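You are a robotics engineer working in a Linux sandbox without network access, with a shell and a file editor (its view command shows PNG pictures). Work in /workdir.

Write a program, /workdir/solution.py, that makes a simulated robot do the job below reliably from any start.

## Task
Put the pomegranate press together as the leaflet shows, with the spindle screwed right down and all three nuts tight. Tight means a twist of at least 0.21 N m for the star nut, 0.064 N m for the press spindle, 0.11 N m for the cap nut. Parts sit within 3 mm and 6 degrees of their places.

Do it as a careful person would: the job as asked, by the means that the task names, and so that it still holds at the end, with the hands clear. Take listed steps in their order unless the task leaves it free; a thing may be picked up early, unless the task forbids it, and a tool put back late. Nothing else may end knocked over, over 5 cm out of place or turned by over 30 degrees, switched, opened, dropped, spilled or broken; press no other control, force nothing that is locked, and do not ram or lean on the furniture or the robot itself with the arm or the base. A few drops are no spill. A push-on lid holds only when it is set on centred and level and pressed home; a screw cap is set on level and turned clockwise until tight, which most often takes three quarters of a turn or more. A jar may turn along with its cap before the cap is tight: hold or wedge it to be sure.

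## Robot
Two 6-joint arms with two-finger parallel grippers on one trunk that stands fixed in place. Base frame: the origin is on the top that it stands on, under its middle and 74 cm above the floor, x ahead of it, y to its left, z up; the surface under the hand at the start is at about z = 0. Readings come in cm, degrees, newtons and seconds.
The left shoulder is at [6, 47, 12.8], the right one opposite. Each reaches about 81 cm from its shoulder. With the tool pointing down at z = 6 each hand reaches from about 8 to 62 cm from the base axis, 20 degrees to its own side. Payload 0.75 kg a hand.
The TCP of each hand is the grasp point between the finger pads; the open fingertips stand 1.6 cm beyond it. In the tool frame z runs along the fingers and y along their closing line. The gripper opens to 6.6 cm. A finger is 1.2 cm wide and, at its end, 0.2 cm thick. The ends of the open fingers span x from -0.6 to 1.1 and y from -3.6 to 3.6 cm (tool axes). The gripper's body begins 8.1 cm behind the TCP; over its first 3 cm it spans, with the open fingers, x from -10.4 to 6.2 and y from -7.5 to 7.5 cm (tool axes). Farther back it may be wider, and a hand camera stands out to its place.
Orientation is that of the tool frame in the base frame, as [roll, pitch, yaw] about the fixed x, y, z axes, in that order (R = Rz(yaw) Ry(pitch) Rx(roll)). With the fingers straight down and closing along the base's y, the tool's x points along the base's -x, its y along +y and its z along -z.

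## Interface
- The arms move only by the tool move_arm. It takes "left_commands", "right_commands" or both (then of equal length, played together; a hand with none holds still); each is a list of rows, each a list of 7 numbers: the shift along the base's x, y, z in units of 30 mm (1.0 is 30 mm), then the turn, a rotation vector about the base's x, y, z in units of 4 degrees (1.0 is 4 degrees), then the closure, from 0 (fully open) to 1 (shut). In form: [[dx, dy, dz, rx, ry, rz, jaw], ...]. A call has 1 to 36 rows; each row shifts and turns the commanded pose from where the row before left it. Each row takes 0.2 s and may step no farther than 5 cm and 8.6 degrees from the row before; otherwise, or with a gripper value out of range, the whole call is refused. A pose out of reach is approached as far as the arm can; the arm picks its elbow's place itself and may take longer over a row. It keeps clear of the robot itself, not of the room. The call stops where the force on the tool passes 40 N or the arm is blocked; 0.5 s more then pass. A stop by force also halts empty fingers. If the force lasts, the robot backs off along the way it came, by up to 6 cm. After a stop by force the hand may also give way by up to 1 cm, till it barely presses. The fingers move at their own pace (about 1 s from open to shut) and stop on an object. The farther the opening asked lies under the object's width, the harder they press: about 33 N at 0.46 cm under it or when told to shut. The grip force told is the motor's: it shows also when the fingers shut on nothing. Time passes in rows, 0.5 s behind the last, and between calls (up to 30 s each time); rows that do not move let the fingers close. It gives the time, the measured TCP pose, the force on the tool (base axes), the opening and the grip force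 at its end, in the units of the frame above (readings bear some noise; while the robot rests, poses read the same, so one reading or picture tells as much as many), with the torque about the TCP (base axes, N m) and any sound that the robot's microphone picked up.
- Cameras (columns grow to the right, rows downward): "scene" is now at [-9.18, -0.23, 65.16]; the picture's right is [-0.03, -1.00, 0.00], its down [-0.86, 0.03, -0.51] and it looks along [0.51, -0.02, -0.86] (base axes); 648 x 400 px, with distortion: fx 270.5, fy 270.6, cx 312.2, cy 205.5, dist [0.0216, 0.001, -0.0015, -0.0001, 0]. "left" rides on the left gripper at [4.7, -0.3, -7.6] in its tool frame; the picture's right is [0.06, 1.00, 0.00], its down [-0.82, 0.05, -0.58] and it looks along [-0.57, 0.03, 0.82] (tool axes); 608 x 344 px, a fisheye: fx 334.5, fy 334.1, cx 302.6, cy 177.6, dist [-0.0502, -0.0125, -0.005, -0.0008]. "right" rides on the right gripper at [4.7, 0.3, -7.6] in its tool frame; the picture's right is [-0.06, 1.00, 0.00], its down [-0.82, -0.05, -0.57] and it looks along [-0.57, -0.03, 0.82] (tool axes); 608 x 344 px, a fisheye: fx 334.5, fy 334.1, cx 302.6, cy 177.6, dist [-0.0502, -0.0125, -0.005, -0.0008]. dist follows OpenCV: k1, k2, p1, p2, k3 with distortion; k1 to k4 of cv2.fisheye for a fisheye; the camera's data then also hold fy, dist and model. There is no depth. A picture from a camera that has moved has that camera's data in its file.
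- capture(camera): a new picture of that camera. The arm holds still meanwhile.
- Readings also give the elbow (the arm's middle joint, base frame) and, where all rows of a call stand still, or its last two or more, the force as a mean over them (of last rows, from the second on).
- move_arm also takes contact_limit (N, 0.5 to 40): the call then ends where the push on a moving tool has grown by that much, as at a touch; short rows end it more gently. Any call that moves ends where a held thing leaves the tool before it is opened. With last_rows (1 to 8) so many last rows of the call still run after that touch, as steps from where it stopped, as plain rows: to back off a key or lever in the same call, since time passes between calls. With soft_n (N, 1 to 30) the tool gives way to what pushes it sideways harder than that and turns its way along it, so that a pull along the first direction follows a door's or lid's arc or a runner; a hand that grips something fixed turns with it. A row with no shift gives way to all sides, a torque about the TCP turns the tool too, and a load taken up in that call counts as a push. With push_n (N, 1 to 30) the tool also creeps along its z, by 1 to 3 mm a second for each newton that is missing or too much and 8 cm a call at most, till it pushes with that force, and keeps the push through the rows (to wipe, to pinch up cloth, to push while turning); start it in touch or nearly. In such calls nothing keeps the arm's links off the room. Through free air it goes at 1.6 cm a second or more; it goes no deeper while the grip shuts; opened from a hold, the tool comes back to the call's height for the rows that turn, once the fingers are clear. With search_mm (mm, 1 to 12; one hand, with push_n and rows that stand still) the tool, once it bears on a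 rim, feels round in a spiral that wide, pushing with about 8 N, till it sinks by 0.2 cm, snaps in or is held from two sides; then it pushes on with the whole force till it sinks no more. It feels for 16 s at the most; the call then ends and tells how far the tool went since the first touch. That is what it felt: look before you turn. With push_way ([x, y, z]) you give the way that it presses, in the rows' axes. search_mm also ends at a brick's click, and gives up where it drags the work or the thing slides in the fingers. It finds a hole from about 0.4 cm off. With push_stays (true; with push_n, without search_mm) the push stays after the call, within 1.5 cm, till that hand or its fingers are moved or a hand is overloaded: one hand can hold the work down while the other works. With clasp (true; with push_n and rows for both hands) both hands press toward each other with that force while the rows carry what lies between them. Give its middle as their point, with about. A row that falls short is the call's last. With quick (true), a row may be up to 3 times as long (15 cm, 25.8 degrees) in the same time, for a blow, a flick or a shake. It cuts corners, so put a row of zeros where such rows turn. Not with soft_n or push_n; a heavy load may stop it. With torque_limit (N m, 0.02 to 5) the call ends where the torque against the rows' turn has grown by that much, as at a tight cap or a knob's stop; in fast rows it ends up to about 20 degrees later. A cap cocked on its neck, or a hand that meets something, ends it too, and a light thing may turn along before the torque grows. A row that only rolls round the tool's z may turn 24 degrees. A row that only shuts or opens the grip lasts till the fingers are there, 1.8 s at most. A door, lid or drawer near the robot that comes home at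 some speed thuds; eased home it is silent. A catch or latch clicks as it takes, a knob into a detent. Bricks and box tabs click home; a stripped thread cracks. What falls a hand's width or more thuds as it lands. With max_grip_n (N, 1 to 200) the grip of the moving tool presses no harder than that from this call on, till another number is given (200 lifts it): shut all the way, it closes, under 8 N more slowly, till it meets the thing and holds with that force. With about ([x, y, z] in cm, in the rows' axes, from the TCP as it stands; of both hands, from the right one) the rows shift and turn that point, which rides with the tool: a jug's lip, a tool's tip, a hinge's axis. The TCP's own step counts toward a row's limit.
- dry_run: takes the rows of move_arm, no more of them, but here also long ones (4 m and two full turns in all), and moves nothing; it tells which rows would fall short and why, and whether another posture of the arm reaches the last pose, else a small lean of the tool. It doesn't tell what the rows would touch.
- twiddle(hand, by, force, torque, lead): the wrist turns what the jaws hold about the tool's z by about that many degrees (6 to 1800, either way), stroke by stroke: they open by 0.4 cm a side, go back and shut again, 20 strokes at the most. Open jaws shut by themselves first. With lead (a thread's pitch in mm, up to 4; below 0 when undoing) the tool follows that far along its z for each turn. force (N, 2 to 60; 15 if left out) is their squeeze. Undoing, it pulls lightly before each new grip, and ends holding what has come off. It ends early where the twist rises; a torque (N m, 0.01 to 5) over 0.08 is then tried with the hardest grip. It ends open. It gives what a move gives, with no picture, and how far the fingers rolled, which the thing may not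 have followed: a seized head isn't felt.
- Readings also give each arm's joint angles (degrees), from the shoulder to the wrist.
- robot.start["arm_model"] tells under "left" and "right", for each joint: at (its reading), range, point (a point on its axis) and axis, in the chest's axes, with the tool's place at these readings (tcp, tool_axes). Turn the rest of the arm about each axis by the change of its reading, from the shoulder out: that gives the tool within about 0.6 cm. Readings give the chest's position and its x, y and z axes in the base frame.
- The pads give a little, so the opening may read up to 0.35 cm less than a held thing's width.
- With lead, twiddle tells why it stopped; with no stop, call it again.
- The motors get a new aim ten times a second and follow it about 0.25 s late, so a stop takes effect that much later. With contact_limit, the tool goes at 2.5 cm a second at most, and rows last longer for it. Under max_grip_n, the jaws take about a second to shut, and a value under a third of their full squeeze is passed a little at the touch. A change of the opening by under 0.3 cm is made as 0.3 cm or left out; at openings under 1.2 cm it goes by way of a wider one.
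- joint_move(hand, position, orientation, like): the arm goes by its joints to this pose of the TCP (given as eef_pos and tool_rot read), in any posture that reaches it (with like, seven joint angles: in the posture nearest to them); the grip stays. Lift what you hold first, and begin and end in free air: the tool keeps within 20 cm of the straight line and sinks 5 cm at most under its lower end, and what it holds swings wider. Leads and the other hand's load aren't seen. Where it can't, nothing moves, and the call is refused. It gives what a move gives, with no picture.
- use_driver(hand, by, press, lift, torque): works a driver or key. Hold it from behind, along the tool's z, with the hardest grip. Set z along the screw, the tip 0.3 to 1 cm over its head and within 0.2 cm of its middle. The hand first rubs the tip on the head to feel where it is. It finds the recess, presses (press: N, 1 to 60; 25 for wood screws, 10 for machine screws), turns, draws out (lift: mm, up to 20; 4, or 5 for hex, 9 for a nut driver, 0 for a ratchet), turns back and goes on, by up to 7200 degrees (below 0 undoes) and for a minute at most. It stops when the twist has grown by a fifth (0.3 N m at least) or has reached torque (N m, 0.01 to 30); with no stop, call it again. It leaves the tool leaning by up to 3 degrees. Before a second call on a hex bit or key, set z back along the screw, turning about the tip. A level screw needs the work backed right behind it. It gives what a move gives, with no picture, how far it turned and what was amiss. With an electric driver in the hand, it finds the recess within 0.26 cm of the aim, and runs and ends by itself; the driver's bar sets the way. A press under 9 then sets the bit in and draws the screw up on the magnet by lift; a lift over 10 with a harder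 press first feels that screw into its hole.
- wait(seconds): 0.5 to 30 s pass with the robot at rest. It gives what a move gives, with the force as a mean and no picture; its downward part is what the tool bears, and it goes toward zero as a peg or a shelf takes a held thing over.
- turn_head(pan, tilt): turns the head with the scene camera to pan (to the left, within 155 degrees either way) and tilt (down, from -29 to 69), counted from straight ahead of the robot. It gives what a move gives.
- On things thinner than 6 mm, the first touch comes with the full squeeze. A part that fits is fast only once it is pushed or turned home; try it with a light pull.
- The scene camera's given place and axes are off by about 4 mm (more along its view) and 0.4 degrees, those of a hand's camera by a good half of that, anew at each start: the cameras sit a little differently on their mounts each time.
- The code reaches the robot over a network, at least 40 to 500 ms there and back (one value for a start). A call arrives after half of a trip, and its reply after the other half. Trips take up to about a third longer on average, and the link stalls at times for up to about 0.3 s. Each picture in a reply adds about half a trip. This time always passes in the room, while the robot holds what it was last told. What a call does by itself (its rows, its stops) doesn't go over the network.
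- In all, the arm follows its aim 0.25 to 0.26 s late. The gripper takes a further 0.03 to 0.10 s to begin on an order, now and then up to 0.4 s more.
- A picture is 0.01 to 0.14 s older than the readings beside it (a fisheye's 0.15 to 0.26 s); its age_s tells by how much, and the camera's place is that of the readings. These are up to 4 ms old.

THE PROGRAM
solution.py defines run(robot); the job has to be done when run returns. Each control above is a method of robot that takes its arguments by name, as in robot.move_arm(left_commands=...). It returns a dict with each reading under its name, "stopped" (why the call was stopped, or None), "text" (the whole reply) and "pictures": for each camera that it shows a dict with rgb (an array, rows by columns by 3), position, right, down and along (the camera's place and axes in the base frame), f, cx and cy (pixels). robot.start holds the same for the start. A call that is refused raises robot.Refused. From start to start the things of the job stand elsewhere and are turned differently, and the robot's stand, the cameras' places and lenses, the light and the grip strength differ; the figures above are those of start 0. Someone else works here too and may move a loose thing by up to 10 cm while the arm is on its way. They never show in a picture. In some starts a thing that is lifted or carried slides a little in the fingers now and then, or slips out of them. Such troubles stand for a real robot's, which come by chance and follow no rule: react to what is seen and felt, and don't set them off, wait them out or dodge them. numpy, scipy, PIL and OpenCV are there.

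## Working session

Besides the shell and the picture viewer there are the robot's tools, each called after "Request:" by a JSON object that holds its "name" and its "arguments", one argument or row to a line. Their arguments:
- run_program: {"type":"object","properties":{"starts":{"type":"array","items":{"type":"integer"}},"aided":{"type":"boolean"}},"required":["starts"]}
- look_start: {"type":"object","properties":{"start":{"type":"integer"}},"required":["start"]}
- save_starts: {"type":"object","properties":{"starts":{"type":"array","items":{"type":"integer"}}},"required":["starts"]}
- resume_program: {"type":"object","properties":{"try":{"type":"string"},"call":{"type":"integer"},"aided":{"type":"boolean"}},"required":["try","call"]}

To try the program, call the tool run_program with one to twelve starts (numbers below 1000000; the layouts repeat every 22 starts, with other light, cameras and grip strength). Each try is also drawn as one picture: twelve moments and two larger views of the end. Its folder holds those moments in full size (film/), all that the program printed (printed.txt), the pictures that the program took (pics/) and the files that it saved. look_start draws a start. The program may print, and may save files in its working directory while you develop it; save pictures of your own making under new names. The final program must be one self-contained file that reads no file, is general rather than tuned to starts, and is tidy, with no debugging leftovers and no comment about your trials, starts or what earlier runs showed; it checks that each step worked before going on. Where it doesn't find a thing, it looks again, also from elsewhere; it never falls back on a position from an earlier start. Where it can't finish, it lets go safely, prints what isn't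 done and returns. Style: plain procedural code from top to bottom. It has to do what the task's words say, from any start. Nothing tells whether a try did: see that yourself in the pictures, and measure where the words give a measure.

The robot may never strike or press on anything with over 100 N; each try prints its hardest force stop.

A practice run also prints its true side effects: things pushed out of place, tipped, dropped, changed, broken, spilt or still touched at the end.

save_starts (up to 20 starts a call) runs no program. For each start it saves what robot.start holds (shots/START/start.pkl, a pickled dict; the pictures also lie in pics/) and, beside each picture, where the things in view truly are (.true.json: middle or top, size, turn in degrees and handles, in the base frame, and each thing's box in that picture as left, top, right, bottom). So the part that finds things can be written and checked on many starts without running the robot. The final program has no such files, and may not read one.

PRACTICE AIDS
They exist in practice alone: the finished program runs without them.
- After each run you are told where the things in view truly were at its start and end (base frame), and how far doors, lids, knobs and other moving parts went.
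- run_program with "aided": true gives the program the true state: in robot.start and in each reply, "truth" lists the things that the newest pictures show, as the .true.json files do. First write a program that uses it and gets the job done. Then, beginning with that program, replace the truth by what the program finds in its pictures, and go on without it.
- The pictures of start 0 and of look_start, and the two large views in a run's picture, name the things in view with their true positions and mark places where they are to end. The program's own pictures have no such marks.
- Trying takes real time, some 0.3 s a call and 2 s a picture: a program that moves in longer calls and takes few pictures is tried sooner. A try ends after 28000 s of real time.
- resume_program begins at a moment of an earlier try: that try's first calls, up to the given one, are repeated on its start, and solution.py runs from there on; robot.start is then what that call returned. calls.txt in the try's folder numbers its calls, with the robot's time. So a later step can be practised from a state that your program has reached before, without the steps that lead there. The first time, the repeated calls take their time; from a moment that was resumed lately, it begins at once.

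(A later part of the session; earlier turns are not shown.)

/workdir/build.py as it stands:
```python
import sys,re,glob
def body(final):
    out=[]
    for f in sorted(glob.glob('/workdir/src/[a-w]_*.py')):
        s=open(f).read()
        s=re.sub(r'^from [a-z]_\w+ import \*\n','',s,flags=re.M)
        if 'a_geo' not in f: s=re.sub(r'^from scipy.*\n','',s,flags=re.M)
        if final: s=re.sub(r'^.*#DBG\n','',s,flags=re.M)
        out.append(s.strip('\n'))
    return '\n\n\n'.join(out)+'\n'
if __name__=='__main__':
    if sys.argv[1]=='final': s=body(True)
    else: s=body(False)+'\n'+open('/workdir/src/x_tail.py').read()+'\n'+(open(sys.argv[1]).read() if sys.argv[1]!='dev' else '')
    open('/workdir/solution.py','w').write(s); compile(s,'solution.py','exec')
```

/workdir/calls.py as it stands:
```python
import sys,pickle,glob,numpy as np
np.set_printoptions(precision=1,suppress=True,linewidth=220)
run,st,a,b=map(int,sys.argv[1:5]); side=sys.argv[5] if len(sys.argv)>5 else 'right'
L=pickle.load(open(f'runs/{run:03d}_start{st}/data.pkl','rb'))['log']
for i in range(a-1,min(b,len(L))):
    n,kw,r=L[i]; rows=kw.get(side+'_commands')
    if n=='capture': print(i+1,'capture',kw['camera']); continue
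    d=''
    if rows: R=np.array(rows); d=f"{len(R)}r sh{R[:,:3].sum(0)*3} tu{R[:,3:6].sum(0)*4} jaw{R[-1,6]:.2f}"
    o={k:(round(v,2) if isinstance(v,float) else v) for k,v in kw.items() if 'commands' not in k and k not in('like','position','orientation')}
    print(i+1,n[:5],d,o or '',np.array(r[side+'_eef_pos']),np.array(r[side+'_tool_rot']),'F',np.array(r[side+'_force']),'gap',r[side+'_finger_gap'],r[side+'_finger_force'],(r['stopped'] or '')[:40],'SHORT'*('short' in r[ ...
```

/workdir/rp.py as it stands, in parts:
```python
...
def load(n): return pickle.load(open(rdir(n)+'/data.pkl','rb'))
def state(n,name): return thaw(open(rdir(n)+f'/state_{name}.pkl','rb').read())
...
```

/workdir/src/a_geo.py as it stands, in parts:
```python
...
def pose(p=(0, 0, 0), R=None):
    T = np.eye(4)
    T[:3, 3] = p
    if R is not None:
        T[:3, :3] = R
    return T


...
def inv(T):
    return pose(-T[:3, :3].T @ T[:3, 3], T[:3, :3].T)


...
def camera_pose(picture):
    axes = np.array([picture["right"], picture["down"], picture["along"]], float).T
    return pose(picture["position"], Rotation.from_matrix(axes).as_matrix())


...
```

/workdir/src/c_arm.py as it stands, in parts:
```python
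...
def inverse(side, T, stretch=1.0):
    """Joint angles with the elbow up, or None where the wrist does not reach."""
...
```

Request:
{"name": "run_program", "arguments": {
  "starts": [1000,1001,1002,1003,1004,1005,1006,1007,1008,1009,1010,1011],
  "aided": false
}}

```text
start 1000: the program ran to its end; ended at 2308 s after 957 calls; force stops 0; side effects: none; picture: runs/059_start1000/film.png
truly, at the start (base frame, cm): press base middle [21.0, -9.5, 9.5], turned -67.0 degrees; juice cup middle [25.4, -40.6, 2.0], turned 153.0 degrees; seed catcher middle [19.5, -27.7, 1.0], turned 82.0 degrees; juice pan middle [43.4, 17.3, 0.8], turned -93.0 degrees; drain disc middle [21.0, 20.0, 0.6], turned 6.0 degrees; press basket middle [38.9, -2.3, 2.8], turned 124.0 degrees; press plunger middle [29.5, 12.2, 2.9], turned 54.0 degrees; spacer tube middle [46.5, -29.5, 5.3], turned -90.0 degrees; spacer tube middle [46.5, -34.5, 5.3], turned -90.0 degrees; crossbar middle [58.7, -40.0, 0.9], turned -75.0 degrees; hand grip middle [38.1, -28.3, 0.6], turned -166.0 degrees; star nut middle [40.0, -14.8, 0.9], turned -98.0 degrees; star nut middle [38.4, -35.8, 0.9], turned 113.0 degrees; press spindle middle [46.4, -40.0, 4.9], turned -90.0 degrees; cap nut middle [31.0, -46.9, 0.9], turned 119.0 degrees; peg holder middle [46.4, -39.5, 1.5], turned -90.0 degrees
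truly, at the end (base frame, cm): press base middle [20.8, -9.6, 9.5], turned -65.0 degrees; juice cup middle [16.2, -11.7, 3.4], turned -109.0 degrees; seed catcher middle [16.1, -11.7, 4.7], turned 100.0 degrees; juice pan middle [22.6, -8.8, 7.0], turned -65.0 degrees; drain disc middle [24.0, -8.2, 7.2], turned -13.0 degrees; press basket middle [24.0, -8.3, 9.4], turned 26.0 degrees; press plunger middle [24.0, -8.3, 10.7], turned 53.0 degrees; spacer tube middle [21.1, -1.9, 11.2], turned -58.0 degrees; spacer tube middle [26.7, -14.4, 11.2], turned 168.0 degrees; crossbar middle [23.9, -8.1, 16.7], turned -66.0 degrees; hand grip middle [23.9, -8.2, 20.4], turned -78.0 degrees; star nut middle [26.7, -14.4, 18.6], turned 86.0 degrees; star nut middle [21.1, -2.0, 18.6], turned -90.0 degrees; cap nut middle [23.9, -8.1, 21.9], turned -83.0 degrees; glazed scallop middle [27.4, 47.2, 1.4], turned 90.0 degrees; oil cruet middle [21.0, -66.0, 3.8], turned -90.0 degrees
Trouble: the pan slipped out of the fingers.
The press is put together.

start 1001: the program ran to its end; ended at 1889 s after 911 calls; force stops 0; side effects: none; picture: runs/059_start1001/film.png
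truly, at the start (base frame, cm): press base middle [32.8, -17.7, 9.5], turned -87.0 degrees; juice cup middle [29.3, -38.6, 2.0], turned -146.0 degrees; seed catcher middle [17.8, -9.3, 1.0], turned -103.0 degrees; juice pan middle [44.2, 10.3, 0.8], turned 77.0 degrees; drain disc middle [28.2, -3.7, 0.6], turned 177.0 degrees; press basket middle [29.3, 5.7, 2.8], turned 114.0 degrees; press plunger middle [30.0, 17.3, 2.9], turned -78.0 degrees; spacer tube middle [47.8, -30.2, 5.3], turned -90.0 degrees; spacer tube middle [47.8, -35.2, 5.3], turned -90.0 degrees; crossbar middle [46.5, -18.3, 0.9], turned 86.0 degrees; washer middle [47.7, -46.0, 1.7], turned -90.0 degrees; washer middle [47.7, -50.6, 1.7], turned -90.0 degrees; hand grip middle [21.2, -45.0, 0.6], turned 180.0 degrees; star nut middle [36.1, -31.3, 0.9], turned -69.0 degrees; star nut middle [36.1, -37.0, 0.9], turned 88.0 degrees; press spindle middle [65.4, -25.8, 1.3], turned 54.0 degrees
truly, at the end (base frame, cm): press base middle [32.8, -17.7, 9.5], turned -86.0 degrees; juice cup middle [27.8, -18.0, 3.4], turned -112.0 degrees; seed catcher middle [27.8, -18.0, 4.7], turned -128.0 degrees; juice pan middle [34.8, -17.6, 7.0], turned -86.0 degrees; drain disc middle [36.4, -17.5, 7.2], turned -167.0 degrees; press basket middle [36.4, -17.5, 9.4], turned -20.0 degrees; press plunger middle [36.3, -17.5, 10.7], turned 0.0 degrees; spacer tube middle [35.8, -10.7, 11.2], turned -64.0 degrees; spacer tube middle [36.7, -24.2, 11.2], turned -19.0 degrees; crossbar middle [36.3, -17.5, 16.7], turned -87.0 degrees; washer middle [36.7, -24.3, 17.6], turned 113.0 degrees; hand grip middle [36.3, -17.5, 20.4], turned -78.0 degrees; star nut middle [35.8, -10.7, 18.6], turned -90.0 degrees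; star nut middle [36.7, -24.3, 18.6], turned 160.0 degrees; cap nut middle [36.3, -17.5, 21.9], turned 112.0 degrees; glazed scallop middle [27.4, 47.2, 1.4], turned 90.0 degrees
The press is put together.

start 1002: the program ran to its end; ended at 2562 s after 1056 calls; force stops 1, the hardest at 40 N; side effects: none; picture: runs/059_start1002/film.png
truly, at the start (base frame, cm): press base middle [35.9, -8.5, 9.5], turned -85.0 degrees; juice cup middle [58.2, -19.0, 2.0], turned -173.0 degrees; seed catcher middle [13.0, -18.2, 1.0], turned 0.0 degrees; juice pan middle [37.0, 11.5, 0.8], turned -88.0 degrees; drain disc middle [16.5, -8.1, 0.6], turned 33.0 degrees; press basket middle [23.4, 11.3, 2.8], turned 51.0 degrees; press plunger middle [6.5, 13.4, 2.9], turned -10.0 degrees; spacer tube middle [41.9, -25.1, 5.3], turned -89.0 degrees; spacer tube middle [42.0, -30.1, 5.3], turned -89.0 degrees; crossbar middle [28.8, -34.1, 0.9], turned -101.0 degrees; washer middle [42.1, -40.9, 1.7], turned -89.0 degrees; washer middle [42.2, -45.5, 1.7], turned -89.0 degrees; hand grip middle [18.9, -39.5, 0.6], turned 97.0 degrees; star nut middle [35.6, -23.3, 0.9], turned 94.0 degrees; star nut middle [35.6, -36.0, 0.9], turned 97.0 degrees; press spindle middle [44.6, -34.9, 2.1], turned 152.0 degrees
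truly, at the end (base frame, cm): press base middle [33.3, -11.5, 9.5], turned -61.0 degrees; juice cup middle [28.9, -13.9, 3.4], turned -164.0 degrees; seed catcher middle [28.8, -13.9, 4.7], turned -13.0 degrees; juice pan middle [34.9, -10.5, 7.0], turned -61.0 degrees; drain disc middle [36.3, -9.8, 7.2], turned 139.0 degrees; press basket middle [36.3, -9.8, 9.4], turned 169.0 degrees; press plunger middle [36.2, -9.9, 10.7], turned -87.0 degrees; spacer tube middle [33.1, -3.9, 11.2], turned 66.0 degrees; spacer tube middle [39.6, -15.8, 11.2], turned -110.0 degrees; crossbar middle [36.3, -9.8, 16.7], turned 119.0 degrees; hand grip middle [36.3, -9.8, 20.4], turned 160.0 degrees; star nut middle [33.0, -3.9, 18.6], turned -137.0 degrees; star nut middle [39.5, -15.9, 18.6], turned -86.0 degrees; press spindle middle [36.3, -9.8, 17.9], turned 163.0 degrees; cap nut middle [36.3, -9.8, 21.9], turned -36.0 degrees; tasting pick middle [40.3, 53.4, 4.3], turned -90.0 degrees
Trouble: no free way to a pose.
Trouble: the hand does not get to the spindle.
Trouble: the grip is not where it was seen.
The press is put together.

start 1003: the program ran to its end; ended at 2215 s after 1008 calls; force stops 0; side effects: none; picture: runs/059_start1003/film.png
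truly, at the start (base frame, cm): press base middle [33.2, -10.1, 9.5], turned -78.0 degrees; juice cup middle [19.3, -26.6, 2.0], turned -102.0 degrees; seed catcher middle [18.0, -18.4, 1.0], turned -105.0 degrees; juice pan middle [42.3, 12.8, 0.8], turned -88.0 degrees; drain disc middle [23.8, 17.0, 0.6], turned 157.0 degrees; press basket middle [12.3, 12.9, 2.8], turned -156.0 degrees; press plunger middle [34.2, 26.7, 2.9], turned -176.0 degrees; spacer tube middle [47.3, -25.2, 5.3], turned -91.0 degrees; spacer tube middle [47.2, -30.2, 5.3], turned -91.0 degrees; crossbar middle [34.4, -31.5, 0.9], turned -90.0 degrees; washer middle [47.0, -41.0, 1.7], turned -91.0 degrees; washer middle [46.9, -45.6, 1.7], turned -91.0 degrees; hand grip middle [24.0, -47.9, 0.6], turned 167.0 degrees; star nut middle [39.2, -25.4, 0.9], turned 94.0 degrees; star nut middle [40.4, -31.1, 0.9], turned -15.0 degrees; press spindle middle [60.6, -38.1, 1.3], turned 119.0 degrees
truly, at the end (base frame, cm): press base middle [31.7, -11.4, 9.5], turned -64.0 degrees; juice cup middle [27.2, -13.6, 3.4], turned 131.0 degrees; seed catcher middle [27.1, -13.5, 4.7], turned 41.0 degrees; juice pan middle [33.4, -10.7, 7.0], turned -64.0 degrees; press basket middle [34.9, -10.1, 9.4], turned -69.0 degrees; press plunger middle [34.8, -10.1, 10.7], turned 29.0 degrees; spacer tube middle [31.8, -3.9, 11.2], turned 78.0 degrees; spacer tube middle [37.8, -16.0, 11.2], turned 11.0 degrees; crossbar middle [34.8, -9.9, 16.7], turned -65.0 degrees; hand grip middle [34.8, -9.9, 20.4], turned -126.0 degrees; star nut middle [37.8, -16.1, 18.6], turned -62.0 degrees; star nut middle [31.9, -3.8, 18.6], turned -76.0 degrees; cap nut middle [34.8, -9.9, 21.9], turned -36.0 degrees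; oil cruet middle [21.0, -61.0, 3.8], turned -90.0 degrees; glazed scallop middle [27.4, 52.2, 1.4], turned 90.0 degrees; water cup middle [29.9, -65.0, 3.6], turned -90.0 degrees
The press is put together.

start 1004: the program ran to its end; ended at 2419 s after 1029 calls; force stops 0; side effects: none; picture: runs/059_start1004/film.png
truly, at the start (base frame, cm): press base middle [29.3, -16.6, 9.5], turned -95.0 degrees; juice cup middle [59.5, -45.9, 2.0], turned 108.0 degrees; seed catcher middle [16.8, -32.3, 1.0], turned 19.0 degrees; juice pan middle [41.8, 6.8, 0.8], turned 68.0 degrees; drain disc middle [14.4, -9.8, 0.6], turned -43.0 degrees; press basket middle [26.3, 2.6, 2.8], turned -103.0 degrees; press plunger middle [25.7, 17.9, 2.9], turned 34.0 degrees; spacer tube middle [46.4, -29.5, 5.3], turned -90.0 degrees; spacer tube middle [46.4, -34.5, 5.3], turned -90.0 degrees; crossbar middle [30.0, -36.2, 0.9], turned -76.0 degrees; hand grip middle [20.6, -46.7, 0.6], turned -101.0 degrees; star nut middle [45.7, -12.8, 0.9], turned -16.0 degrees; star nut middle [45.9, -23.8, 0.9], turned -144.0 degrees; press spindle middle [52.3, -35.4, 1.3], turned 46.0 degrees; cap nut middle [39.6, -41.2, 0.9], turned 50.0 degrees; tasting pick middle [45.3, 48.4, 4.3], turned -90.0 degrees
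truly, at the end (base frame, cm): press base middle [29.3, -16.6, 9.5], turned -95.0 degrees; juice cup middle [24.3, -16.1, 3.4], turned -170.0 degrees; seed catcher middle [24.4, -16.1, 4.7], turned 58.0 degrees; juice pan middle [31.2, -16.9, 7.0], turned -95.0 degrees; drain disc middle [32.7, -17.0, 7.2], turned -45.0 degrees; press basket middle [32.6, -17.0, 9.4], turned -134.0 degrees; press plunger middle [32.6, -17.0, 10.7], turned 102.0 degrees; spacer tube middle [33.4, -10.1, 11.2], turned 32.0 degrees; spacer tube middle [31.9, -23.7, 11.2], turned -49.0 degrees; crossbar middle [32.6, -17.0, 16.7], turned 84.0 degrees; hand grip middle [32.6, -17.0, 20.4], turned 10.0 degrees; star nut middle [32.0, -23.7, 18.6], turned -84.0 degrees; star nut middle [33.3, -10.2, 18.6], turned -72.0 degrees; press spindle middle [32.6, -17.0, 17.9], turned 8.0 degrees; cap nut middle [32.6, -17.0, 21.9], turned -173.0 degrees; glazed scallop middle [27.5, 47.2, 1.4], turned 90.0 degrees
Trouble: no free way to a pose.
The press is put together.

start 1005: the program ran to its end; ended at 2199 s after 1007 calls; force stops 0; side effects: none; picture: runs/059_start1005/film.png
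truly, at the start (base frame, cm): press base middle [27.9, -6.2, 9.5], turned -103.0 degrees; juice cup middle [42.6, -3.3, 2.0], turned -5.0 degrees; seed catcher middle [19.3, -25.4, 1.0], turned -88.0 degrees; juice pan middle [36.7, 18.0, 0.8], turned 66.0 degrees; drain disc middle [18.8, 18.1, 0.6], turned -51.0 degrees; press basket middle [12.0, 7.5, 2.8], turned -173.0 degrees; press plunger middle [19.3, 30.7, 2.9], turned 76.0 degrees; spacer tube middle [41.5, -24.5, 5.3], turned -90.0 degrees; spacer tube middle [41.5, -29.5, 5.3], turned -90.0 degrees; crossbar middle [52.4, -28.7, 0.9], turned -81.0 degrees; washer middle [41.5, -40.3, 1.7], turned -90.0 degrees; washer middle [41.5, -44.9, 1.7], turned -90.0 degrees; hand grip middle [23.6, -49.8, 0.6], turned -51.0 degrees; star nut middle [30.5, -28.8, 0.9], turned 112.0 degrees; star nut middle [33.0, -35.0, 0.9], turned -15.0 degrees; press spindle middle [41.5, -35.0, 4.9], turned -90.0 degrees
truly, at the end (base frame, cm): press base middle [26.1, -9.5, 9.5], turned -102.0 degrees; juice cup middle [21.2, -8.5, 3.4], turned 57.0 degrees; seed catcher middle [21.2, -8.6, 4.7], turned 101.0 degrees; juice pan middle [28.0, -9.8, 7.0], turned -102.0 degrees; press basket middle [29.5, -10.2, 9.4], turned 162.0 degrees; press plunger middle [29.5, -10.1, 10.7], turned -175.0 degrees; spacer tube middle [30.9, -3.6, 11.2], turned 70.0 degrees; spacer tube middle [28.1, -16.9, 11.2], turned -65.0 degrees; crossbar middle [29.5, -10.1, 16.7], turned -102.0 degrees; hand grip middle [29.5, -10.1, 20.4], turned 74.0 degrees; star nut middle [30.8, -3.5, 18.6], turned -157.0 degrees; star nut middle [28.1, -16.9, 18.6], turned -25.0 degrees; cap nut middle [29.5, -10.1, 21.9], turned 29.0 degrees; tasting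 pick middle [40.3, 53.4, 4.3], turned -90.0 degrees; tasting pick middle [40.3, 48.9, 4.3], turned -90.0 degrees; glazed scallop middle [22.4, 52.2, 1.4], turned 90.0 degrees
The press is put together.

start 1006: the program ran to its end; ended at 186 s after 127 calls; force stops 0; side effects: press base is still touched; picture: runs/059_start1006/film.png
truly, at the start (base frame, cm): press base middle [32.0, -6.1, 9.5], turned -93.0 degrees; juice cup middle [17.9, -15.3, 2.0], turned 14.0 degrees; seed catcher middle [51.1, -45.8, 1.0], turned -8.0 degrees; juice pan middle [34.2, 13.1, 0.8], turned -179.0 degrees; drain disc middle [10.2, 25.2, 0.6], turned -34.0 degrees; press basket middle [17.4, 14.0, 2.8], turned 107.0 degrees; press plunger middle [34.5, 26.9, 2.9], turned 16.0 degrees; spacer tube middle [48.7, -17.5, 5.3], turned -89.0 degrees; spacer tube middle [48.8, -22.5, 5.3], turned -89.0 degrees; crossbar middle [22.7, -31.4, 0.9], turned 58.0 degrees; washer middle [49.0, -33.3, 1.7], turned -89.0 degrees; washer middle [49.0, -37.9, 1.7], turned -89.0 degrees; hand grip middle [23.5, -44.5, 0.6], turned 177.0 degrees; star nut middle [37.2, -33.6, 0.9], turned -5.0 degrees; star nut middle [36.6, -39.2, 0.9], turned -27.0 degrees; press spindle middle [53.0, -29.8, 1.3], turned -44.0 degrees
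truly, at the end (base frame, cm): press base middle [32.0, -8.2, 9.5], turned -97.0 degrees; juice cup middle [17.9, -15.3, 2.0], turned 14.0 degrees; seed catcher middle [51.1, -45.8, 1.0], turned -8.0 degrees; juice pan middle [34.2, 13.1, 0.8], turned -179.0 degrees; drain disc middle [10.2, 25.2, 0.6], turned -34.0 degrees; press basket middle [17.4, 14.0, 2.8], turned 107.0 degrees; press plunger middle [34.5, 26.9, 2.9], turned 16.0 degrees; spacer tube middle [48.7, -17.5, 5.3], turned -89.0 degrees; spacer tube middle [48.8, -22.5, 5.3], turned -89.0 degrees; crossbar middle [22.7, -31.4, 0.9], turned 58.0 degrees; washer middle [49.0, -33.3, 1.7], turned -89.0 degrees; hand grip middle [23.5, -44.5, 0.6], turned 177.0 degrees; star nut middle [37.2, -33.6, 0.9], turned -5.0 degrees; star nut middle [36.6, -39.2, 0.9], turned -27.0 degrees; press spindle middle [53.0, -29.8, 1.3], turned -44.0 degrees; cap nut middle [36.7, -46.5, 0.9], turned 102.0 degrees
Trouble: no free way to a pose.
Trouble: no free way to a pose.
Trouble: no free way to a pose.
Trouble: no free way to a pose.
Trouble: no free way to a pose.
Trouble: no free way to a pose.
Trouble: no free way to a pose.
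Trouble: no free way to a pose.
Trouble: no free way to a pose.
Trouble: no free way to a pose.
Trouble: no free way to a pose.
Trouble: no free way to a pose.
Trouble: no free way to a pose.
Trouble: no free way to a pose.
Trouble: no free way to a pose.
Trouble: no free way to a pose.
Trouble: no free way to a pose.
Trouble: no free way to a pose.
Trouble: no free way to a pose.
Trouble: no free way to a pose.
Not fitted: cup, catcher, pan, disc, basket, plunger, tube 1, tube 2, bar, washer 1, washer 2, star 1, star 2, spindle, grip, cap.

start 1007: the program ran to its end; ended at 2089 s after 958 calls; force stops 1, the hardest at 40 N; side effects: none; picture: runs/059_start1007/film.png
truly, at the start (base frame, cm): press base middle [32.1, -15.0, 9.5], turned -90.0 degrees; juice cup middle [55.1, -22.6, 2.0], turned 33.0 degrees; seed catcher middle [45.5, -18.4, 1.0], turned 102.0 degrees; juice pan middle [36.6, 8.6, 0.8], turned 53.0 degrees; drain disc middle [37.7, 29.1, 0.6], turned 152.0 degrees; press basket middle [14.1, -7.4, 2.8], turned 9.0 degrees; press plunger middle [17.8, 7.1, 2.9], turned -91.0 degrees; spacer tube middle [50.7, -30.2, 5.3], turned -96.0 degrees; spacer tube middle [50.2, -35.2, 5.3], turned -96.0 degrees; crossbar middle [34.8, -39.5, 0.9], turned -88.0 degrees; washer middle [49.0, -46.0, 1.7], turned -96.0 degrees; washer middle [48.6, -50.5, 1.7], turned -96.0 degrees; hand grip middle [22.6, -32.5, 0.6], turned -131.0 degrees; star nut middle [41.7, -31.8, 0.9], turned 79.0 degrees; star nut middle [35.7, -27.8, 0.9], turned 95.0 degrees; press spindle middle [49.6, -40.7, 4.9], turned -96.0 degrees
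truly, at the end (base frame, cm): press base middle [32.3, -15.0, 9.5], turned -91.0 degrees; juice cup middle [27.3, -14.8, 3.4], turned -107.0 degrees; seed catcher middle [27.2, -14.9, 4.7], turned -125.0 degrees; juice pan middle [34.1, -15.0, 7.0], turned -92.0 degrees; drain disc middle [35.7, -15.0, 7.2], turned -75.0 degrees; press basket middle [35.6, -15.1, 9.4], turned 8.0 degrees; press plunger middle [35.6, -15.0, 10.7], turned 161.0 degrees; spacer tube middle [35.9, -8.2, 11.2], turned -69.0 degrees; spacer tube middle [35.5, -21.9, 11.2], turned -84.0 degrees; crossbar middle [35.6, -15.1, 16.7], turned 89.0 degrees; hand grip middle [35.6, -15.1, 20.4], turned -168.0 degrees; star nut middle [35.5, -21.9, 18.6], turned 153.0 degrees; star nut middle [35.8, -8.3, 18.6], turned 180.0 degrees; press spindle middle [35.6, -15.1, 17.9], turned -164.0 degrees; cap nut middle [35.6, -15.1, 21.9], turned -6.0 degrees; glazed scallop middle [27.4, 47.2, 1.4], turned 90.0 degrees
The press is put together.

start 1008: the program ran to its end; ended at 2213 s after 989 calls; force stops 0; side effects: none; picture: runs/059_start1008/film.png
truly, at the start (base frame, cm): press base middle [30.3, -7.0, 9.5], turned -83.0 degrees; juice cup middle [26.2, -24.3, 2.0], turned 99.0 degrees; seed catcher middle [8.5, -16.0, 1.0], turned -143.0 degrees; juice pan middle [45.0, 13.3, 0.8], turned 95.0 degrees; drain disc middle [30.4, 27.5, 0.6], turned 94.0 degrees; press basket middle [24.4, 8.1, 2.8], turned -83.0 degrees; press plunger middle [14.4, 16.0, 2.9], turned 140.0 degrees; spacer tube middle [46.5, -24.5, 5.3], turned -90.0 degrees; spacer tube middle [46.5, -29.5, 5.3], turned -90.0 degrees; crossbar middle [46.7, -6.1, 0.9], turned 114.0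 degrees; washer middle [46.4, -40.3, 1.7], turned -90.0 degrees; hand grip middle [20.9, -45.6, 0.6], turned -127.0 degrees; star nut middle [49.5, -18.7, 0.9], turned -129.0 degrees; star nut middle [39.1, -37.9, 0.9], turned 111.0 degrees; press spindle middle [61.0, -32.8, 1.3], turned -10.0 degrees; cap nut middle [31.9, -40.5, 0.9], turned -66.0 degrees
truly, at the end (base frame, cm): press base middle [28.7, -9.8, 9.5], turned -74.0 degrees; juice cup middle [24.0, -11.1, 3.4], turned 41.0 degrees; seed catcher middle [23.9, -11.1, 4.7], turned 85.0 degrees; juice pan middle [30.5, -9.2, 7.0], turned -74.0 degrees; drain disc middle [32.0, -8.8, 7.2], turned 65.0 degrees; press basket middle [32.0, -8.8, 9.4], turned 104.0 degrees; press plunger middle [32.0, -8.8, 10.7], turned 112.0 degrees; spacer tube middle [30.2, -2.3, 11.2], turned 83.0 degrees; spacer tube middle [33.9, -15.4, 11.2], turned 69.0 degrees; crossbar middle [32.0, -8.8, 16.7], turned -74.0 degrees; hand grip middle [32.0, -8.8, 20.4], turned 5.0 degrees; star nut middle [33.9, -15.4, 18.6], turned 72.0 degrees; star nut middle [30.1, -2.3, 18.6], turned 111.0 degrees; cap nut middle [32.0, -8.8, 21.9], turned -59.0 degrees; oil cruet middle [21.0, -61.0, 3.8], turned -90.0 degrees; glazed scallop middle [27.4, 52.2, 1.4], turned 90.0 degrees
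Trouble: the cup is not where it was seen.
The press is put together.

start 1009: the program ran to its end; ended at 2056 s after 938 calls; force stops 0; side effects: none; picture: runs/059_start1009/film.png
truly, at the start (base frame, cm): press base middle [29.3, -9.9, 9.5], turned -1.0 degrees; juice cup middle [43.1, -11.7, 2.0], turned -78.0 degrees; seed catcher middle [22.3, -28.2, 1.0], turned 72.0 degrees; juice pan middle [39.2, 16.8, 0.8], turned -86.0 degrees; drain disc middle [12.7, 15.6, 0.6], turned -31.0 degrees; press basket middle [10.9, -7.5, 2.8], turned -159.0 degrees; press plunger middle [24.4, 20.0, 2.9], turned 120.0 degrees; spacer tube middle [41.5, -24.5, 5.3], turned -90.0 degrees; spacer tube middle [41.5, -29.5, 5.3], turned -90.0 degrees; crossbar middle [29.5, -31.5, 0.9], turned -90.0 degrees; washer middle [41.5, -40.3, 1.7], turned -90.0 degrees; washer middle [41.5, -44.9, 1.7], turned -90.0 degrees; hand grip middle [12.7, -24.1, 0.6], turned -30.0 degrees; star nut middle [41.8, -18.4, 0.9], turned -174.0 degrees; star nut middle [34.3, -39.8, 0.9], turned -92.0 degrees; press spindle middle [47.6, -29.8, 1.3], turned -119.0 degrees
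truly, at the end (base frame, cm): press base middle [29.3, -9.9, 9.5], turned -1.0 degrees; juice cup middle [29.2, -15.0, 3.4], turned -124.0 degrees; seed catcher middle [29.1, -14.9, 4.7], turned -46.0 degrees; juice pan middle [29.4, -8.1, 7.0], turned -2.0 degrees; drain disc middle [29.4, -6.5, 7.2], turned -20.0 degrees; press basket middle [29.3, -6.6, 9.4], turned -23.0 degrees; press plunger middle [29.4, -6.6, 10.7], turned 118.0 degrees; spacer tube middle [22.6, -6.3, 11.2], turned -132.0 degrees; crossbar middle [29.3, -6.6, 16.7], turned -1.0 degrees; hand grip middle [29.3, -6.6, 20.4], turned -71.0 degrees; star nut middle [22.6, -6.4, 18.6], turned -135.0 degrees; star nut middle [36.2, -6.7, 18.6], turned 106.0 degrees; cap nut middle [29.3, -6.6, 21.9], turned 60.0 degrees; tasting pick middle [40.3, 53.4, 4.3], turned -90.0 degrees; tasting pick middle [40.3, 48.9, 4.3], turned -90.0 degrees; glazed scallop middle [22.4, 52.2, 1.4], turned 90.0 degrees
The press is put together.

start 1010: the program ran to its end; ended at 2250 s after 1028 calls; force stops 0; side effects: none; picture: runs/059_start1010/film.png
truly, at the start (base frame, cm): press base middle [39.1, -8.9, 9.5], turned -1.0 degrees; juice cup middle [17.7, -17.0, 2.0], turned -96.0 degrees; seed catcher middle [21.6, -42.2, 1.0], turned -157.0 degrees; juice pan middle [41.3, 19.8, 0.8], turned 63.0 degrees; drain disc middle [7.3, 16.6, 0.6], turned -9.0 degrees; press basket middle [23.4, -5.6, 2.8], turned -63.0 degrees; press plunger middle [18.5, 5.3, 2.9], turned 140.0 degrees; spacer tube middle [46.5, -24.5, 5.3], turned -90.0 degrees; spacer tube middle [46.5, -29.5, 5.3], turned -90.0 degrees; crossbar middle [14.9, -31.6, 0.9], turned -18.0 degrees; washer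 middle [46.5, -40.3, 1.7], turned -90.0 degrees; hand grip middle [32.3, -35.9, 0.6], turned 154.0 degrees; star nut middle [29.7, -23.4, 0.9], turned 85.0 degrees; star nut middle [36.2, -26.9, 0.9], turned 79.0 degrees; press spindle middle [60.0, -32.7, 1.3], turned -177.0 degrees; cap nut middle [29.7, -49.4, 0.9], turned -122.0 degrees
truly, at the end (base frame, cm): press base middle [34.6, -12.5, 9.5], turned -36.0 degrees; juice cup middle [31.7, -16.5, 3.4], turned -19.0 degrees; seed catcher middle [31.7, -16.5, 4.7], turned 90.0 degrees; juice pan middle [35.8, -11.0, 7.0], turned -36.0 degrees; drain disc middle [36.6, -9.8, 7.2], turned 160.0 degrees; press basket middle [36.7, -9.7, 9.4], turned -14.0 degrees; press plunger middle [36.6, -9.7, 10.7], turned 179.0 degrees; spacer tube middle [31.1, -5.7, 11.2], turned 137.0 degrees; spacer tube middle [42.1, -13.7, 11.2], turned 32.0 degrees; crossbar middle [36.5, -9.7, 16.7], turned 144.0 degrees; hand grip middle [36.5, -9.7, 20.4], turned -135.0 degrees; star nut middle [42.1, -13.7, 18.6], turned 7.0 degrees; star nut middle [31.1, -5.8, 18.6], turned 88.0 degrees; press spindle middle [36.5, -9.7, 17.9], turned 131.0 degrees; cap nut middle [36.5, -9.7, 21.9], turned 132.0 degrees; oil cruet middle [21.0, -61.0, 3.8], turned -90.0 degrees
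Trouble: the plunger is not where it was seen.
Trouble: the bar slipped out of the fingers.
The press is put together.

start 1011: the program ran to its end; ended at 2279 s after 897 calls; force stops 0; side effects: none; picture: runs/059_start1011/film.png
truly, at the start (base frame, cm): press base middle [29.5, -15.7, 9.5], turned 174.0 degrees; juice cup middle [4.8, -28.5, 2.0], turned -121.0 degrees; seed catcher middle [48.9, -25.1, 1.0], turned 90.0 degrees; juice pan middle [34.3, 6.0, 0.8], turned -178.0 degrees; drain disc middle [25.8, 23.7, 0.6], turned -145.0 degrees; press basket middle [17.7, 0.1, 2.8], turned -67.0 degrees; press plunger middle [11.4, 16.6, 2.9], turned 91.0 degrees; spacer tube middle [41.5, -29.5, 5.3], turned -90.0 degrees; spacer tube middle [41.5, -34.5, 5.3], turned -90.0 degrees; crossbar middle [14.8, -18.8, 0.9], turned 97.0 degrees; washer middle [41.4, -45.3, 1.7], turned -90.0 degrees; washer middle [41.4, -49.9, 1.7], turned -90.0 degrees; hand grip middle [20.3, -36.8, 0.6], turned 120.0 degrees; star nut middle [33.2, -29.5, 0.9], turned 95.0 degrees; star nut middle [32.2, -39.9, 0.9], turned -88.0 degrees; press spindle middle [49.2, -46.8, 1.3], turned 93.0 degrees
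truly, at the end (base frame, cm): press base middle [29.8, -15.7, 9.5], turned 177.0 degrees; juice cup middle [30.1, -10.7, 3.4], turned 149.0 degrees; seed catcher middle [30.0, -10.7, 4.7], turned 134.0 degrees; juice pan middle [29.8, -17.5, 7.0], turned 177.0 degrees; drain disc middle [29.7, -19.1, 7.2], turned 92.0 degrees; press basket middle [29.7, -19.2, 9.4], turned -36.0 degrees; press plunger middle [29.7, -19.2, 10.7], turned 89.0 degrees; spacer tube middle [36.5, -19.3, 11.2], turned -41.0 degrees; spacer tube middle [22.8, -18.7, 11.2], turned 80.0 degrees; crossbar middle [29.7, -19.0, 16.7], turned -3.0 degrees; hand grip middle [29.7, -19.0, 20.4], turned 152.0 degrees; star nut middle [22.9, -18.7, 18.6], turned 8.0 degrees; star nut middle [36.5, -19.4, 18.6], turned 15.0 degrees; press spindle middle [29.7, -19.0, 17.9], turned 149.0 degrees; cap nut middle [29.7, -19.0, 21.9], turned -167.0 degrees; tasting pick middle [40.3, 48.4, 4.3], turned -90.0 degrees
Trouble: the cup is not where it was seen.
The press is put together.
```

```bash
cd /workdir; ls runs/059_start1006 runs/059_start1006/pics | head -60; sed -n 36,75p runs/059_start1006/calls.txt | cut -c1-200
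```

```text
runs/059_start1006:
calls.txt
film
film.png
pics
printed.txt
solution.py

runs/059_start1006/pics:
000_left.json
000_left.png
000_right.json
000_right.png
000_scene.json
000_scene.png
008_scene.json
008_scene.png
012_right.json
012_right.png
015_right.json
015_right.png
018_right.json
018_right.png
022_right.json
022_right.png
026_right.json
026_right.png
030_right.json
030_right.png
033_right.json
033_right.png
036_right.json
036_right.png
038_right.json
038_right.png
041_right.json
041_right.png
045_scene.json
045_scene.png
048_right.json
048_right.png
050_right.json
050_right.png
055_right.json
055_right.png
068_right.json
068_right.png
36 96.1 s move_arm
37 96.2 s capture
38 99.8 s move_arm
39 99.9 s capture
40 102.3 s move_arm
41 108.5 s move_arm
42 108.6 s capture
43 114.1 s move_arm
44 116.2 s move_arm
45 118.9 s move_arm
46 120.5 s move_arm
47 121.2 s move_arm
48 122.0 s move_arm
49 123.4 s move_arm
50 124.2 s move_arm
51 124.9 s move_arm
52 125.7 s move_arm
53 125.8 s capture
54 128.3 s move_arm
55 129.1 s move_arm
56 129.9 s move_arm
57 130.8 s move_arm
58 131.5 s move_arm
59 132.3 s move_arm
60 133.1 s move_arm
61 133.9 s move_arm
62 134.7 s move_arm
63 135.6 s move_arm
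64 136.3 s move_arm
65 137.1 s move_arm
66 137.8 s move_arm
67 138.7 s move_arm
68 139.5 s move_arm
69 140.3 s move_arm
70 141.1 s move_arm
71 141.9 s move_arm
72 142.6 s move_arm
73 143.4 s move_arm
74 144.3 s move_arm
75 145.1 s move_arm
```

View /workdir/runs/059_start1006/film.png

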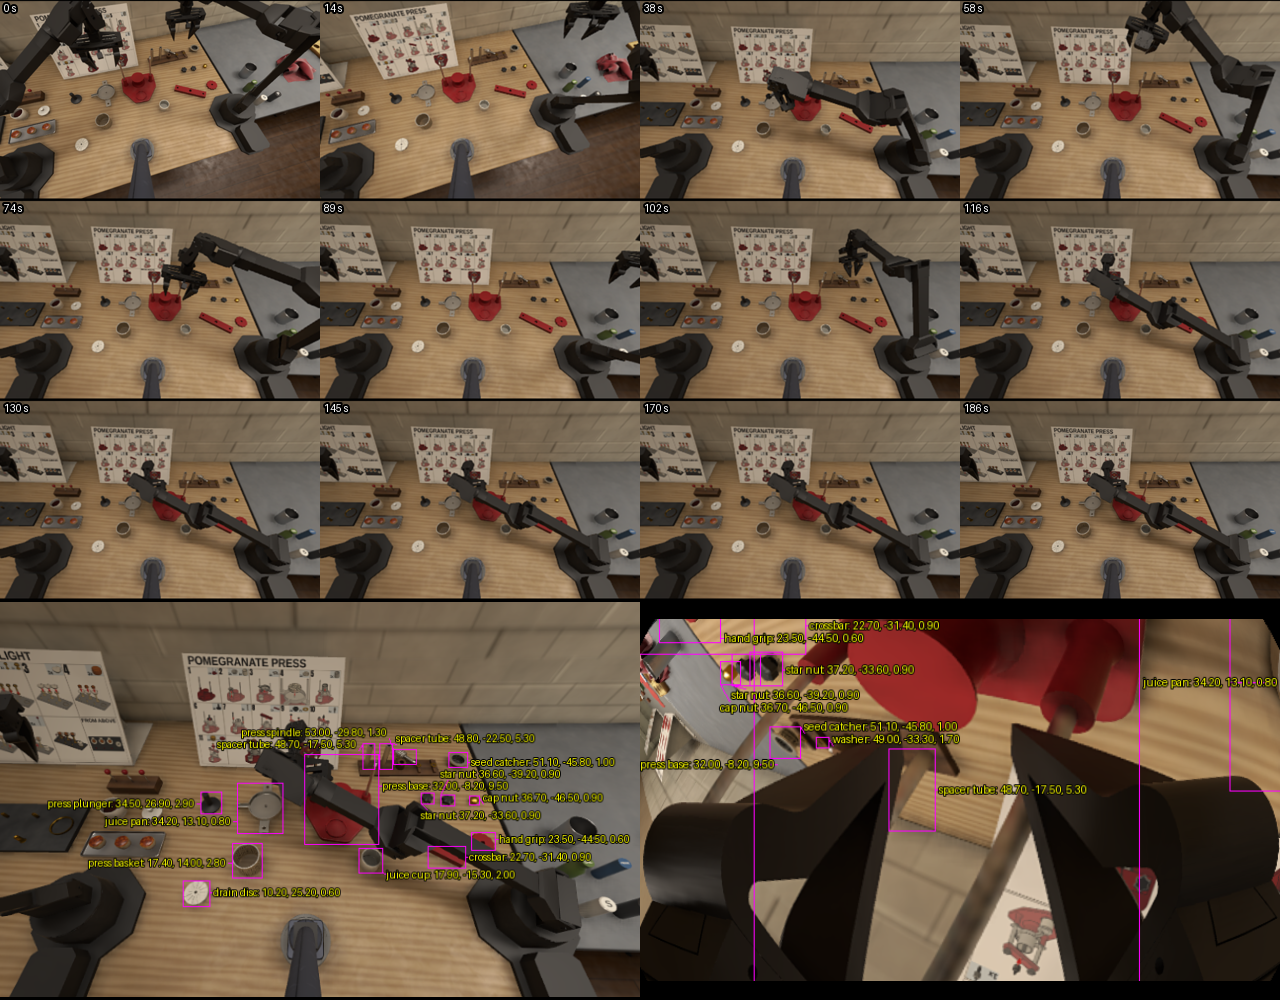

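```bash
cd /workdir; cat > e18.py <<'EOF'
CAP[0]=160
EOF
python build.py e18.py
```

```text
(no output)
```

Request:
{"name": "run_program", "arguments": {
  "starts": [1006],
  "aided": true
}}

```text
start 1006: the program ran to its end; ended at 162 s after 65 calls; force stops 0; side effects: press cup is still touched; picture: runs/060_start1006/film.png
truly, at the start (base frame, cm): press base middle [32.0, -6.1, 9.5], turned -93.0 degrees; juice cup middle [17.9, -15.3, 2.0], turned 14.0 degrees; seed catcher middle [51.1, -45.8, 1.0], turned -8.0 degrees; juice pan middle [34.2, 13.1, 0.8], turned -179.0 degrees; drain disc middle [10.2, 25.2, 0.6], turned -34.0 degrees; press basket middle [17.4, 14.0, 2.8], turned 107.0 degrees; press plunger middle [34.5, 26.9, 2.9], turned 16.0 degrees; spacer tube middle [48.7, -17.5, 5.3], turned -89.0 degrees; spacer tube middle [48.8, -22.5, 5.3], turned -89.0 degrees; crossbar middle [22.7, -31.4, 0.9], turned 58.0 degrees; washer middle [49.0, -33.3, 1.7], turned -89.0 degrees; washer middle [49.0, -37.9, 1.7], turned -89.0 degrees; hand grip middle [23.5, -44.5, 0.6], turned 177.0 degrees; star nut middle [37.2, -33.6, 0.9], turned -5.0 degrees; star nut middle [36.6, -39.2, 0.9], turned -27.0 degrees; press spindle middle [53.0, -29.8, 1.3], turned -44.0 degrees
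truly, at the end (base frame, cm): press base middle [29.5, -11.0, 9.5], turned -83.0 degrees; juice cup middle [18.0, -15.1, 3.8], turned 14.0 degrees; seed catcher middle [51.1, -45.8, 1.0], turned -8.0 degrees; juice pan middle [34.2, 13.1, 0.8], turned -179.0 degrees; drain disc middle [10.2, 25.2, 0.6], turned -34.0 degrees; press basket middle [17.4, 14.0, 2.8], turned 107.0 degrees; press plunger middle [34.5, 26.9, 2.9], turned 16.0 degrees; spacer tube middle [48.7, -17.5, 5.3], turned -89.0 degrees; spacer tube middle [48.8, -22.5, 5.3], turned -89.0 degrees; crossbar middle [22.7, -31.4, 0.9], turned 58.0 degrees; hand grip middle [23.5, -44.5, 0.6], turned 177.0 degrees; star nut middle [37.2, -33.6, 0.9], turned -5.0 degrees; star nut middle [36.6, -39.2, 0.9], turned -27.0 degrees; press spindle middle [53.0, -29.8, 1.3], turned -44.0 degrees; cap nut middle [36.7, -46.5, 0.9], turned 102.0 degrees; tasting pick middle [40.3, 53.4, 4.3], turned -90.0 degrees
['== ready call 39 shot 13 t=101.3'] ['CRASH ^^^^^^']
```

```bash
cd /workdir; cat runs/060_start1006/log.txt | head -20; cat > q67.py <<'EOF'
from rp import *
import json
for n in ('000_right','055_right','068_right'):
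    j=json.load(open(f'runs/059_start1006/pics/{n}.json')); print({k:v for k,v in j.items() if k in('position','along','down')})
    C=camera_pose(j)
    if n=='000_right': continue
    job=state((60,1006),'ready'); arm=job.arms['right']
    mount=pose((4.7,0.3,-7.6),Rotation.from_matrix(np.array([[-0.06,1,0],[-0.82,-0.05,-0.57],[-0.57,-0.03,0.82]]).T).as_matrix())
    T=C@inv(mount); print(T[:3,3],T[:3,2],inverse('right',T,np.inf))
EOF
python q67.py; python calls.py 60 1006 40 56
```

```text
  survey {'disc': 0.42, 'catcher': 0.4, 'basket': 0.3, 'cap': 0.31, 'star 1': 0.41, 'star 2': 0.41, 'grip': 0.35, 'cup': 0.37, 'plunger': 0.42} ['spindle']
  calibrated right [1.56 0.97 1.38 2.28 2.39 1.84 2.27] [ 0.78  0.05 -0.12 -0.34 -0.5   5.83 -0.31 -0.41 -0.29  0.05 -0.19 -0.01]
  head again [0.1  0.03] [-0.18 -0.09]
  sweep ['spindle'] {'spindle': 0.18}
  rack 0.36 [ 0.03  0.47  0.1   0.11 -0.01  1.49]
  spindle 0.62 [ 52.63 -29.68   1.3 ] 47
== ready call 39 shot 13 t=101.3
  dragged -6.8 [-3. -5.  0.] [ 35.22  -5.9  -92.27] [ 32.44 -10.5  -85.22] 0.39 [ 32.38 -10.39 -85.11] -1.0245971174535597
  grasp 3.0
  look 0.4 0.91 [ 0.14 -0.44 -0.04] 0
  look 0.39 0.7 [ 0.02  0.03 -0.  ] 0
  look 0.34 0.55 [-0.03 -0.02  0.03] 0
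  at grasp [-0.03  0.08  0.09] [ 0.04  0.1  -0.12 -0.02  0.02 -0.06]
  gap 4.76 10.8
CRASH ^^^^^^
  File "solution.py", line 2108, in carry_over
    return travel(job, arm, raised(T, thing.hover))
  File "solution.py", line 1028, in travel
    if follow(job, arm, path):
       ~~~~~~^^^^^^^^^^^^^^^^
{'position': [34.7, -28.6, 30.12], 'down': [0.8219, -0.043, 0.568], 'along': [0.5668, -0.039, -0.823]}
{'position': [28.07, 2.86, 25.1], 'down': [0.3567, -0.0604, 0.9323], 'along': [0.8923, -0.2738, -0.3591]}
[35.86  0.41 21.46] [ 0.53 -0.19 -0.83] [ 69.36  48.18  23.13 -35.61 105.    70.7 ]
{'position': [27.83, 0.74, 14.65], 'down': [0.5602, 0.307, 0.7694], 'along': [0.7967, -0.454, -0.3989]}
[34.67 -3.49 10.75] [ 0.33 -0.55 -0.77] [ 68.01  59.86  23.76 -35.67 117.86  61.25]
40 move_ 2r sh[0. 0. 0.] tu[0. 0. 0.] jaw0.52 {'max_grip_n': 200} [ 49.  -32.3   9.2] [ 176.1  -30.4 -154.5] F [-0.5 -0.5  0.6] gap 3.2 0.1  
41 move_ 34r sh[-13.2  32.5  12.9] tu[ 75.  -23.5  97.8] jaw0.52  [36.1  0.4 21.4] [-177.    35.2  -41.4] F [4.8 5.7 2.6] gap 3.2 0.1  
42 capture right
43 move_ 23r sh[  0.    0.3 -11.4] tu[ 0.  -0.3  0. ] jaw0.52  [35.9  0.6 10.3] [-176.2   34.9  -41. ] F [-4.5 -4.4 -1.1] gap 3.2 0.1  
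44 move_ 5r sh[-0.1 -0.1 -0.2] tu[-0.6  0.2 -0. ] jaw0.52  [35.9  0.4 10.1] [-177.1   34.7  -41.1] F [-4.1 -4.8 -0.7] gap 3.2 0.1  
45 move_ 2r sh[0. 0. 0.] tu[0. 0. 0.] jaw1.00 {'max_grip_n': 200} [35.9  0.4 10.1] [-176.8   34.7  -40.9] F [-2.7 -3.4  0.1] gap 0.74 28.9  
46 move_ 2r sh[0. 0. 0.] tu[0. 0. 0.] jaw1.00 {'max_grip_n': 200} [35.9  0.4 10.1] [-176.8   34.7  -40.9] F [-2.6 -3.1  0.4] gap 0.74 29.1  
47 move_ 36r sh[-3.3 -5.4 -0.1] tu[ 0.5 -0.  -0.1] jaw1.00  [32.2 -4.1 10. ] [-175.3   36.1  -40.3] F [ 8.7 18.3  0.2] gap 0.76 29.5  
48 move_ 1r sh[-0.3  0.7  0.1] tu[ 1.3 -0.1 -0. ] jaw1.00  [32.2 -4.1 10. ] [-175.3   36.1  -40.3] F [6.9 6.2 4.6] gap 0.76 29.8  
49 move_ 2r sh[0. 0. 0.] tu[0. 0. 0.] jaw0.52 {'max_grip_n': 200} [32.1 -4.2  9.7] [-175.2   35.9  -40.1] F [4.9 4.7 0.7] gap 3.15 0.1  
50 move_ 24r sh[-0.3 -0.4 11.6] tu[-0.1 -0.3  0.3] jaw0.52  [31.9 -4.6 20.9] [-175.6   35.7  -40.3] F [ 0.1  0.1 -1.4] gap 3.15 0.0  
51 move_ 6r sh[0.2 0.2 0.8] tu[ 1. -1.  0.] jaw0.52  [32.3 -4.2 22.2] [-173.3   35.6  -38.9] F [5.  6.1 2.4] gap 3.15 0.1  
52 capture right
53 move_ 2r sh[0. 0. 0.] tu[0. 0. 0.] jaw0.00 {'max_grip_n': 200} [32.3 -4.2 22.2] [-173.4   35.6  -39. ] F [ 0.   1.5 -0.9] gap 6.55 0.0  
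54 joint  {'hand': 'right'} [32.4 -4.1 22.5] [-172.4   35.4  -38.4] F [-4.2 -3.5 -2.8] gap 6.55 0.0  
55 move_ 35r sh[-17.2 -10.6 -14.8] tu[ -52.2   11.1 -110.1] jaw0.00  [ 14.9 -15.    8.5] [ 179.1    0.4 -159.7] F [-1.3 -0.9 -1.3] gap 6.55 0.2  
56 capture right
```

```bash
cd /workdir; cat > solution.py <<'EOF'
def run(robot):
    print(robot.start["text"][:1500])
    print({k: v for k, v in robot.start.items() if k.startswith("right") or k == "stopped"})
EOF
```

```text
(no output)
```

Request:
{"name": "resume_program", "arguments": {
  "try": "059_start1006",
  "call": 43,
  "aided": true
}}

```text
start 1006: the program ran to its end; ended at 114 s after 0 calls; force stops 0; side effects: none; picture: runs/061_start1006/film.png
truly, at the start (base frame, cm): press base middle [32.0, -6.1, 9.5], turned -93.0 degrees; juice cup middle [17.9, -15.3, 2.0], turned 14.0 degrees; seed catcher middle [51.1, -45.8, 1.0], turned -8.0 degrees; juice pan middle [34.2, 13.1, 0.8], turned -179.0 degrees; drain disc middle [10.2, 25.2, 0.6], turned -34.0 degrees; press basket middle [17.4, 14.0, 2.8], turned 107.0 degrees; press plunger middle [34.5, 26.9, 2.9], turned 16.0 degrees; spacer tube middle [48.7, -17.5, 5.3], turned -89.0 degrees; spacer tube middle [48.8, -22.5, 5.3], turned -89.0 degrees; crossbar middle [22.7, -31.4, 0.9], turned 58.0 degrees; washer middle [49.0, -33.3, 1.7], turned -89.0 degrees; washer middle [49.0, -37.9, 1.7], turned -89.0 degrees; hand grip middle [23.5, -44.5, 0.6], turned 177.0 degrees; star nut middle [37.2, -33.6, 0.9], turned -5.0 degrees; star nut middle [36.6, -39.2, 0.9], turned -27.0 degrees; press spindle middle [53.0, -29.8, 1.3], turned -44.0 degrees
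truly, at the end (base frame, cm): press base middle [32.0, -6.1, 9.5], turned -93.0 degrees; juice cup middle [17.9, -15.3, 2.0], turned 14.0 degrees; seed catcher middle [51.1, -45.8, 1.0], turned -8.0 degrees; juice pan middle [34.2, 13.1, 0.8], turned -179.0 degrees; drain disc middle [10.2, 25.2, 0.6], turned -34.0 degrees; press basket middle [17.4, 14.0, 2.8], turned 107.0 degrees; press plunger middle [34.5, 26.9, 2.9], turned 16.0 degrees; spacer tube middle [48.7, -17.5, 5.3], turned -89.0 degrees; spacer tube middle [48.8, -22.5, 5.3], turned -89.0 degrees; crossbar middle [22.7, -31.4, 0.9], turned 58.0 degrees; washer middle [49.0, -33.3, 1.7], turned -89.0 degrees; washer middle [49.0, -37.9, 1.7], turned -89.0 degrees; hand grip middle [23.5, -44.5, 0.6], turned 177.0 degrees; star nut middle [37.2, -33.6, 0.9], turned -5.0 degrees; star nut middle [36.6, -39.2, 0.9], turned -27.0 degrees; press spindle middle [53.0, -29.8, 1.3], turned -44.0 degrees
time: 114.1
left_eef_pos: [26.84, 53.97, 27.19]
left_tool_rot: [179.8, 0.5, -161.9]
left_force: [0.7, 0.6, -0.8]
left_ft_torque: [-0.01, -0.01, 0.03]
left_finger_gap: 6.6
left_finger_force: 0.0
left_joint angles: [-18.3, -26.0, 0.0, 106.8, -0.2, 98.8, -0.3]
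left_elbow: [-1.4, 44.49, 42.39]
right_eef_pos: [35.84, 0.73, 18.73]
right_tool_rot: [-172.5, 32.3, 169.3]
right_force: [1.9, 5.5, 4.1]
right_ft_torque: [-0.04, 0.02, 0.03]
right_finger_gap: 3.2
right_finger_force: 0.0
right_joint angles: [69.1, 61.5, 0.0, 1.7, -36.6, 114.3, 65.7]
right_elbow: [16.41, -19.71, 21.91]
right joints allow a turn about the tool's z of: [80.0, -260.0]
chest position: [-0.0, -0.02, 12.8]
chest axes: [[1.0, 0.0, 0.0], [0.0, 1.0, 0.0], [0.0, 0.0, 1.0]]
head pan, tilt: [0.0, 56.1]
{'stopped': None, 'right_eef_pos': [35.84, 0.73, 18.73], 'right_tool_rot': [-172.5, 32.3, 169.3], 'right_force': [1.9, 5.5, 4.1], 'right_ft_torque': [-0.04, 0.02, 0.03], 'right_finger_gap': 3.2, 'right_finger_force': 0.0, 'right_joint angles': [69.1, 61.5, 0.0, 1.7, -36.6, 114.3, 65.7], 'right_elbow': [16.41, -19.71, 21.91], "right joints allow a turn about the tool's z of": [80.0, -260.0]}
```

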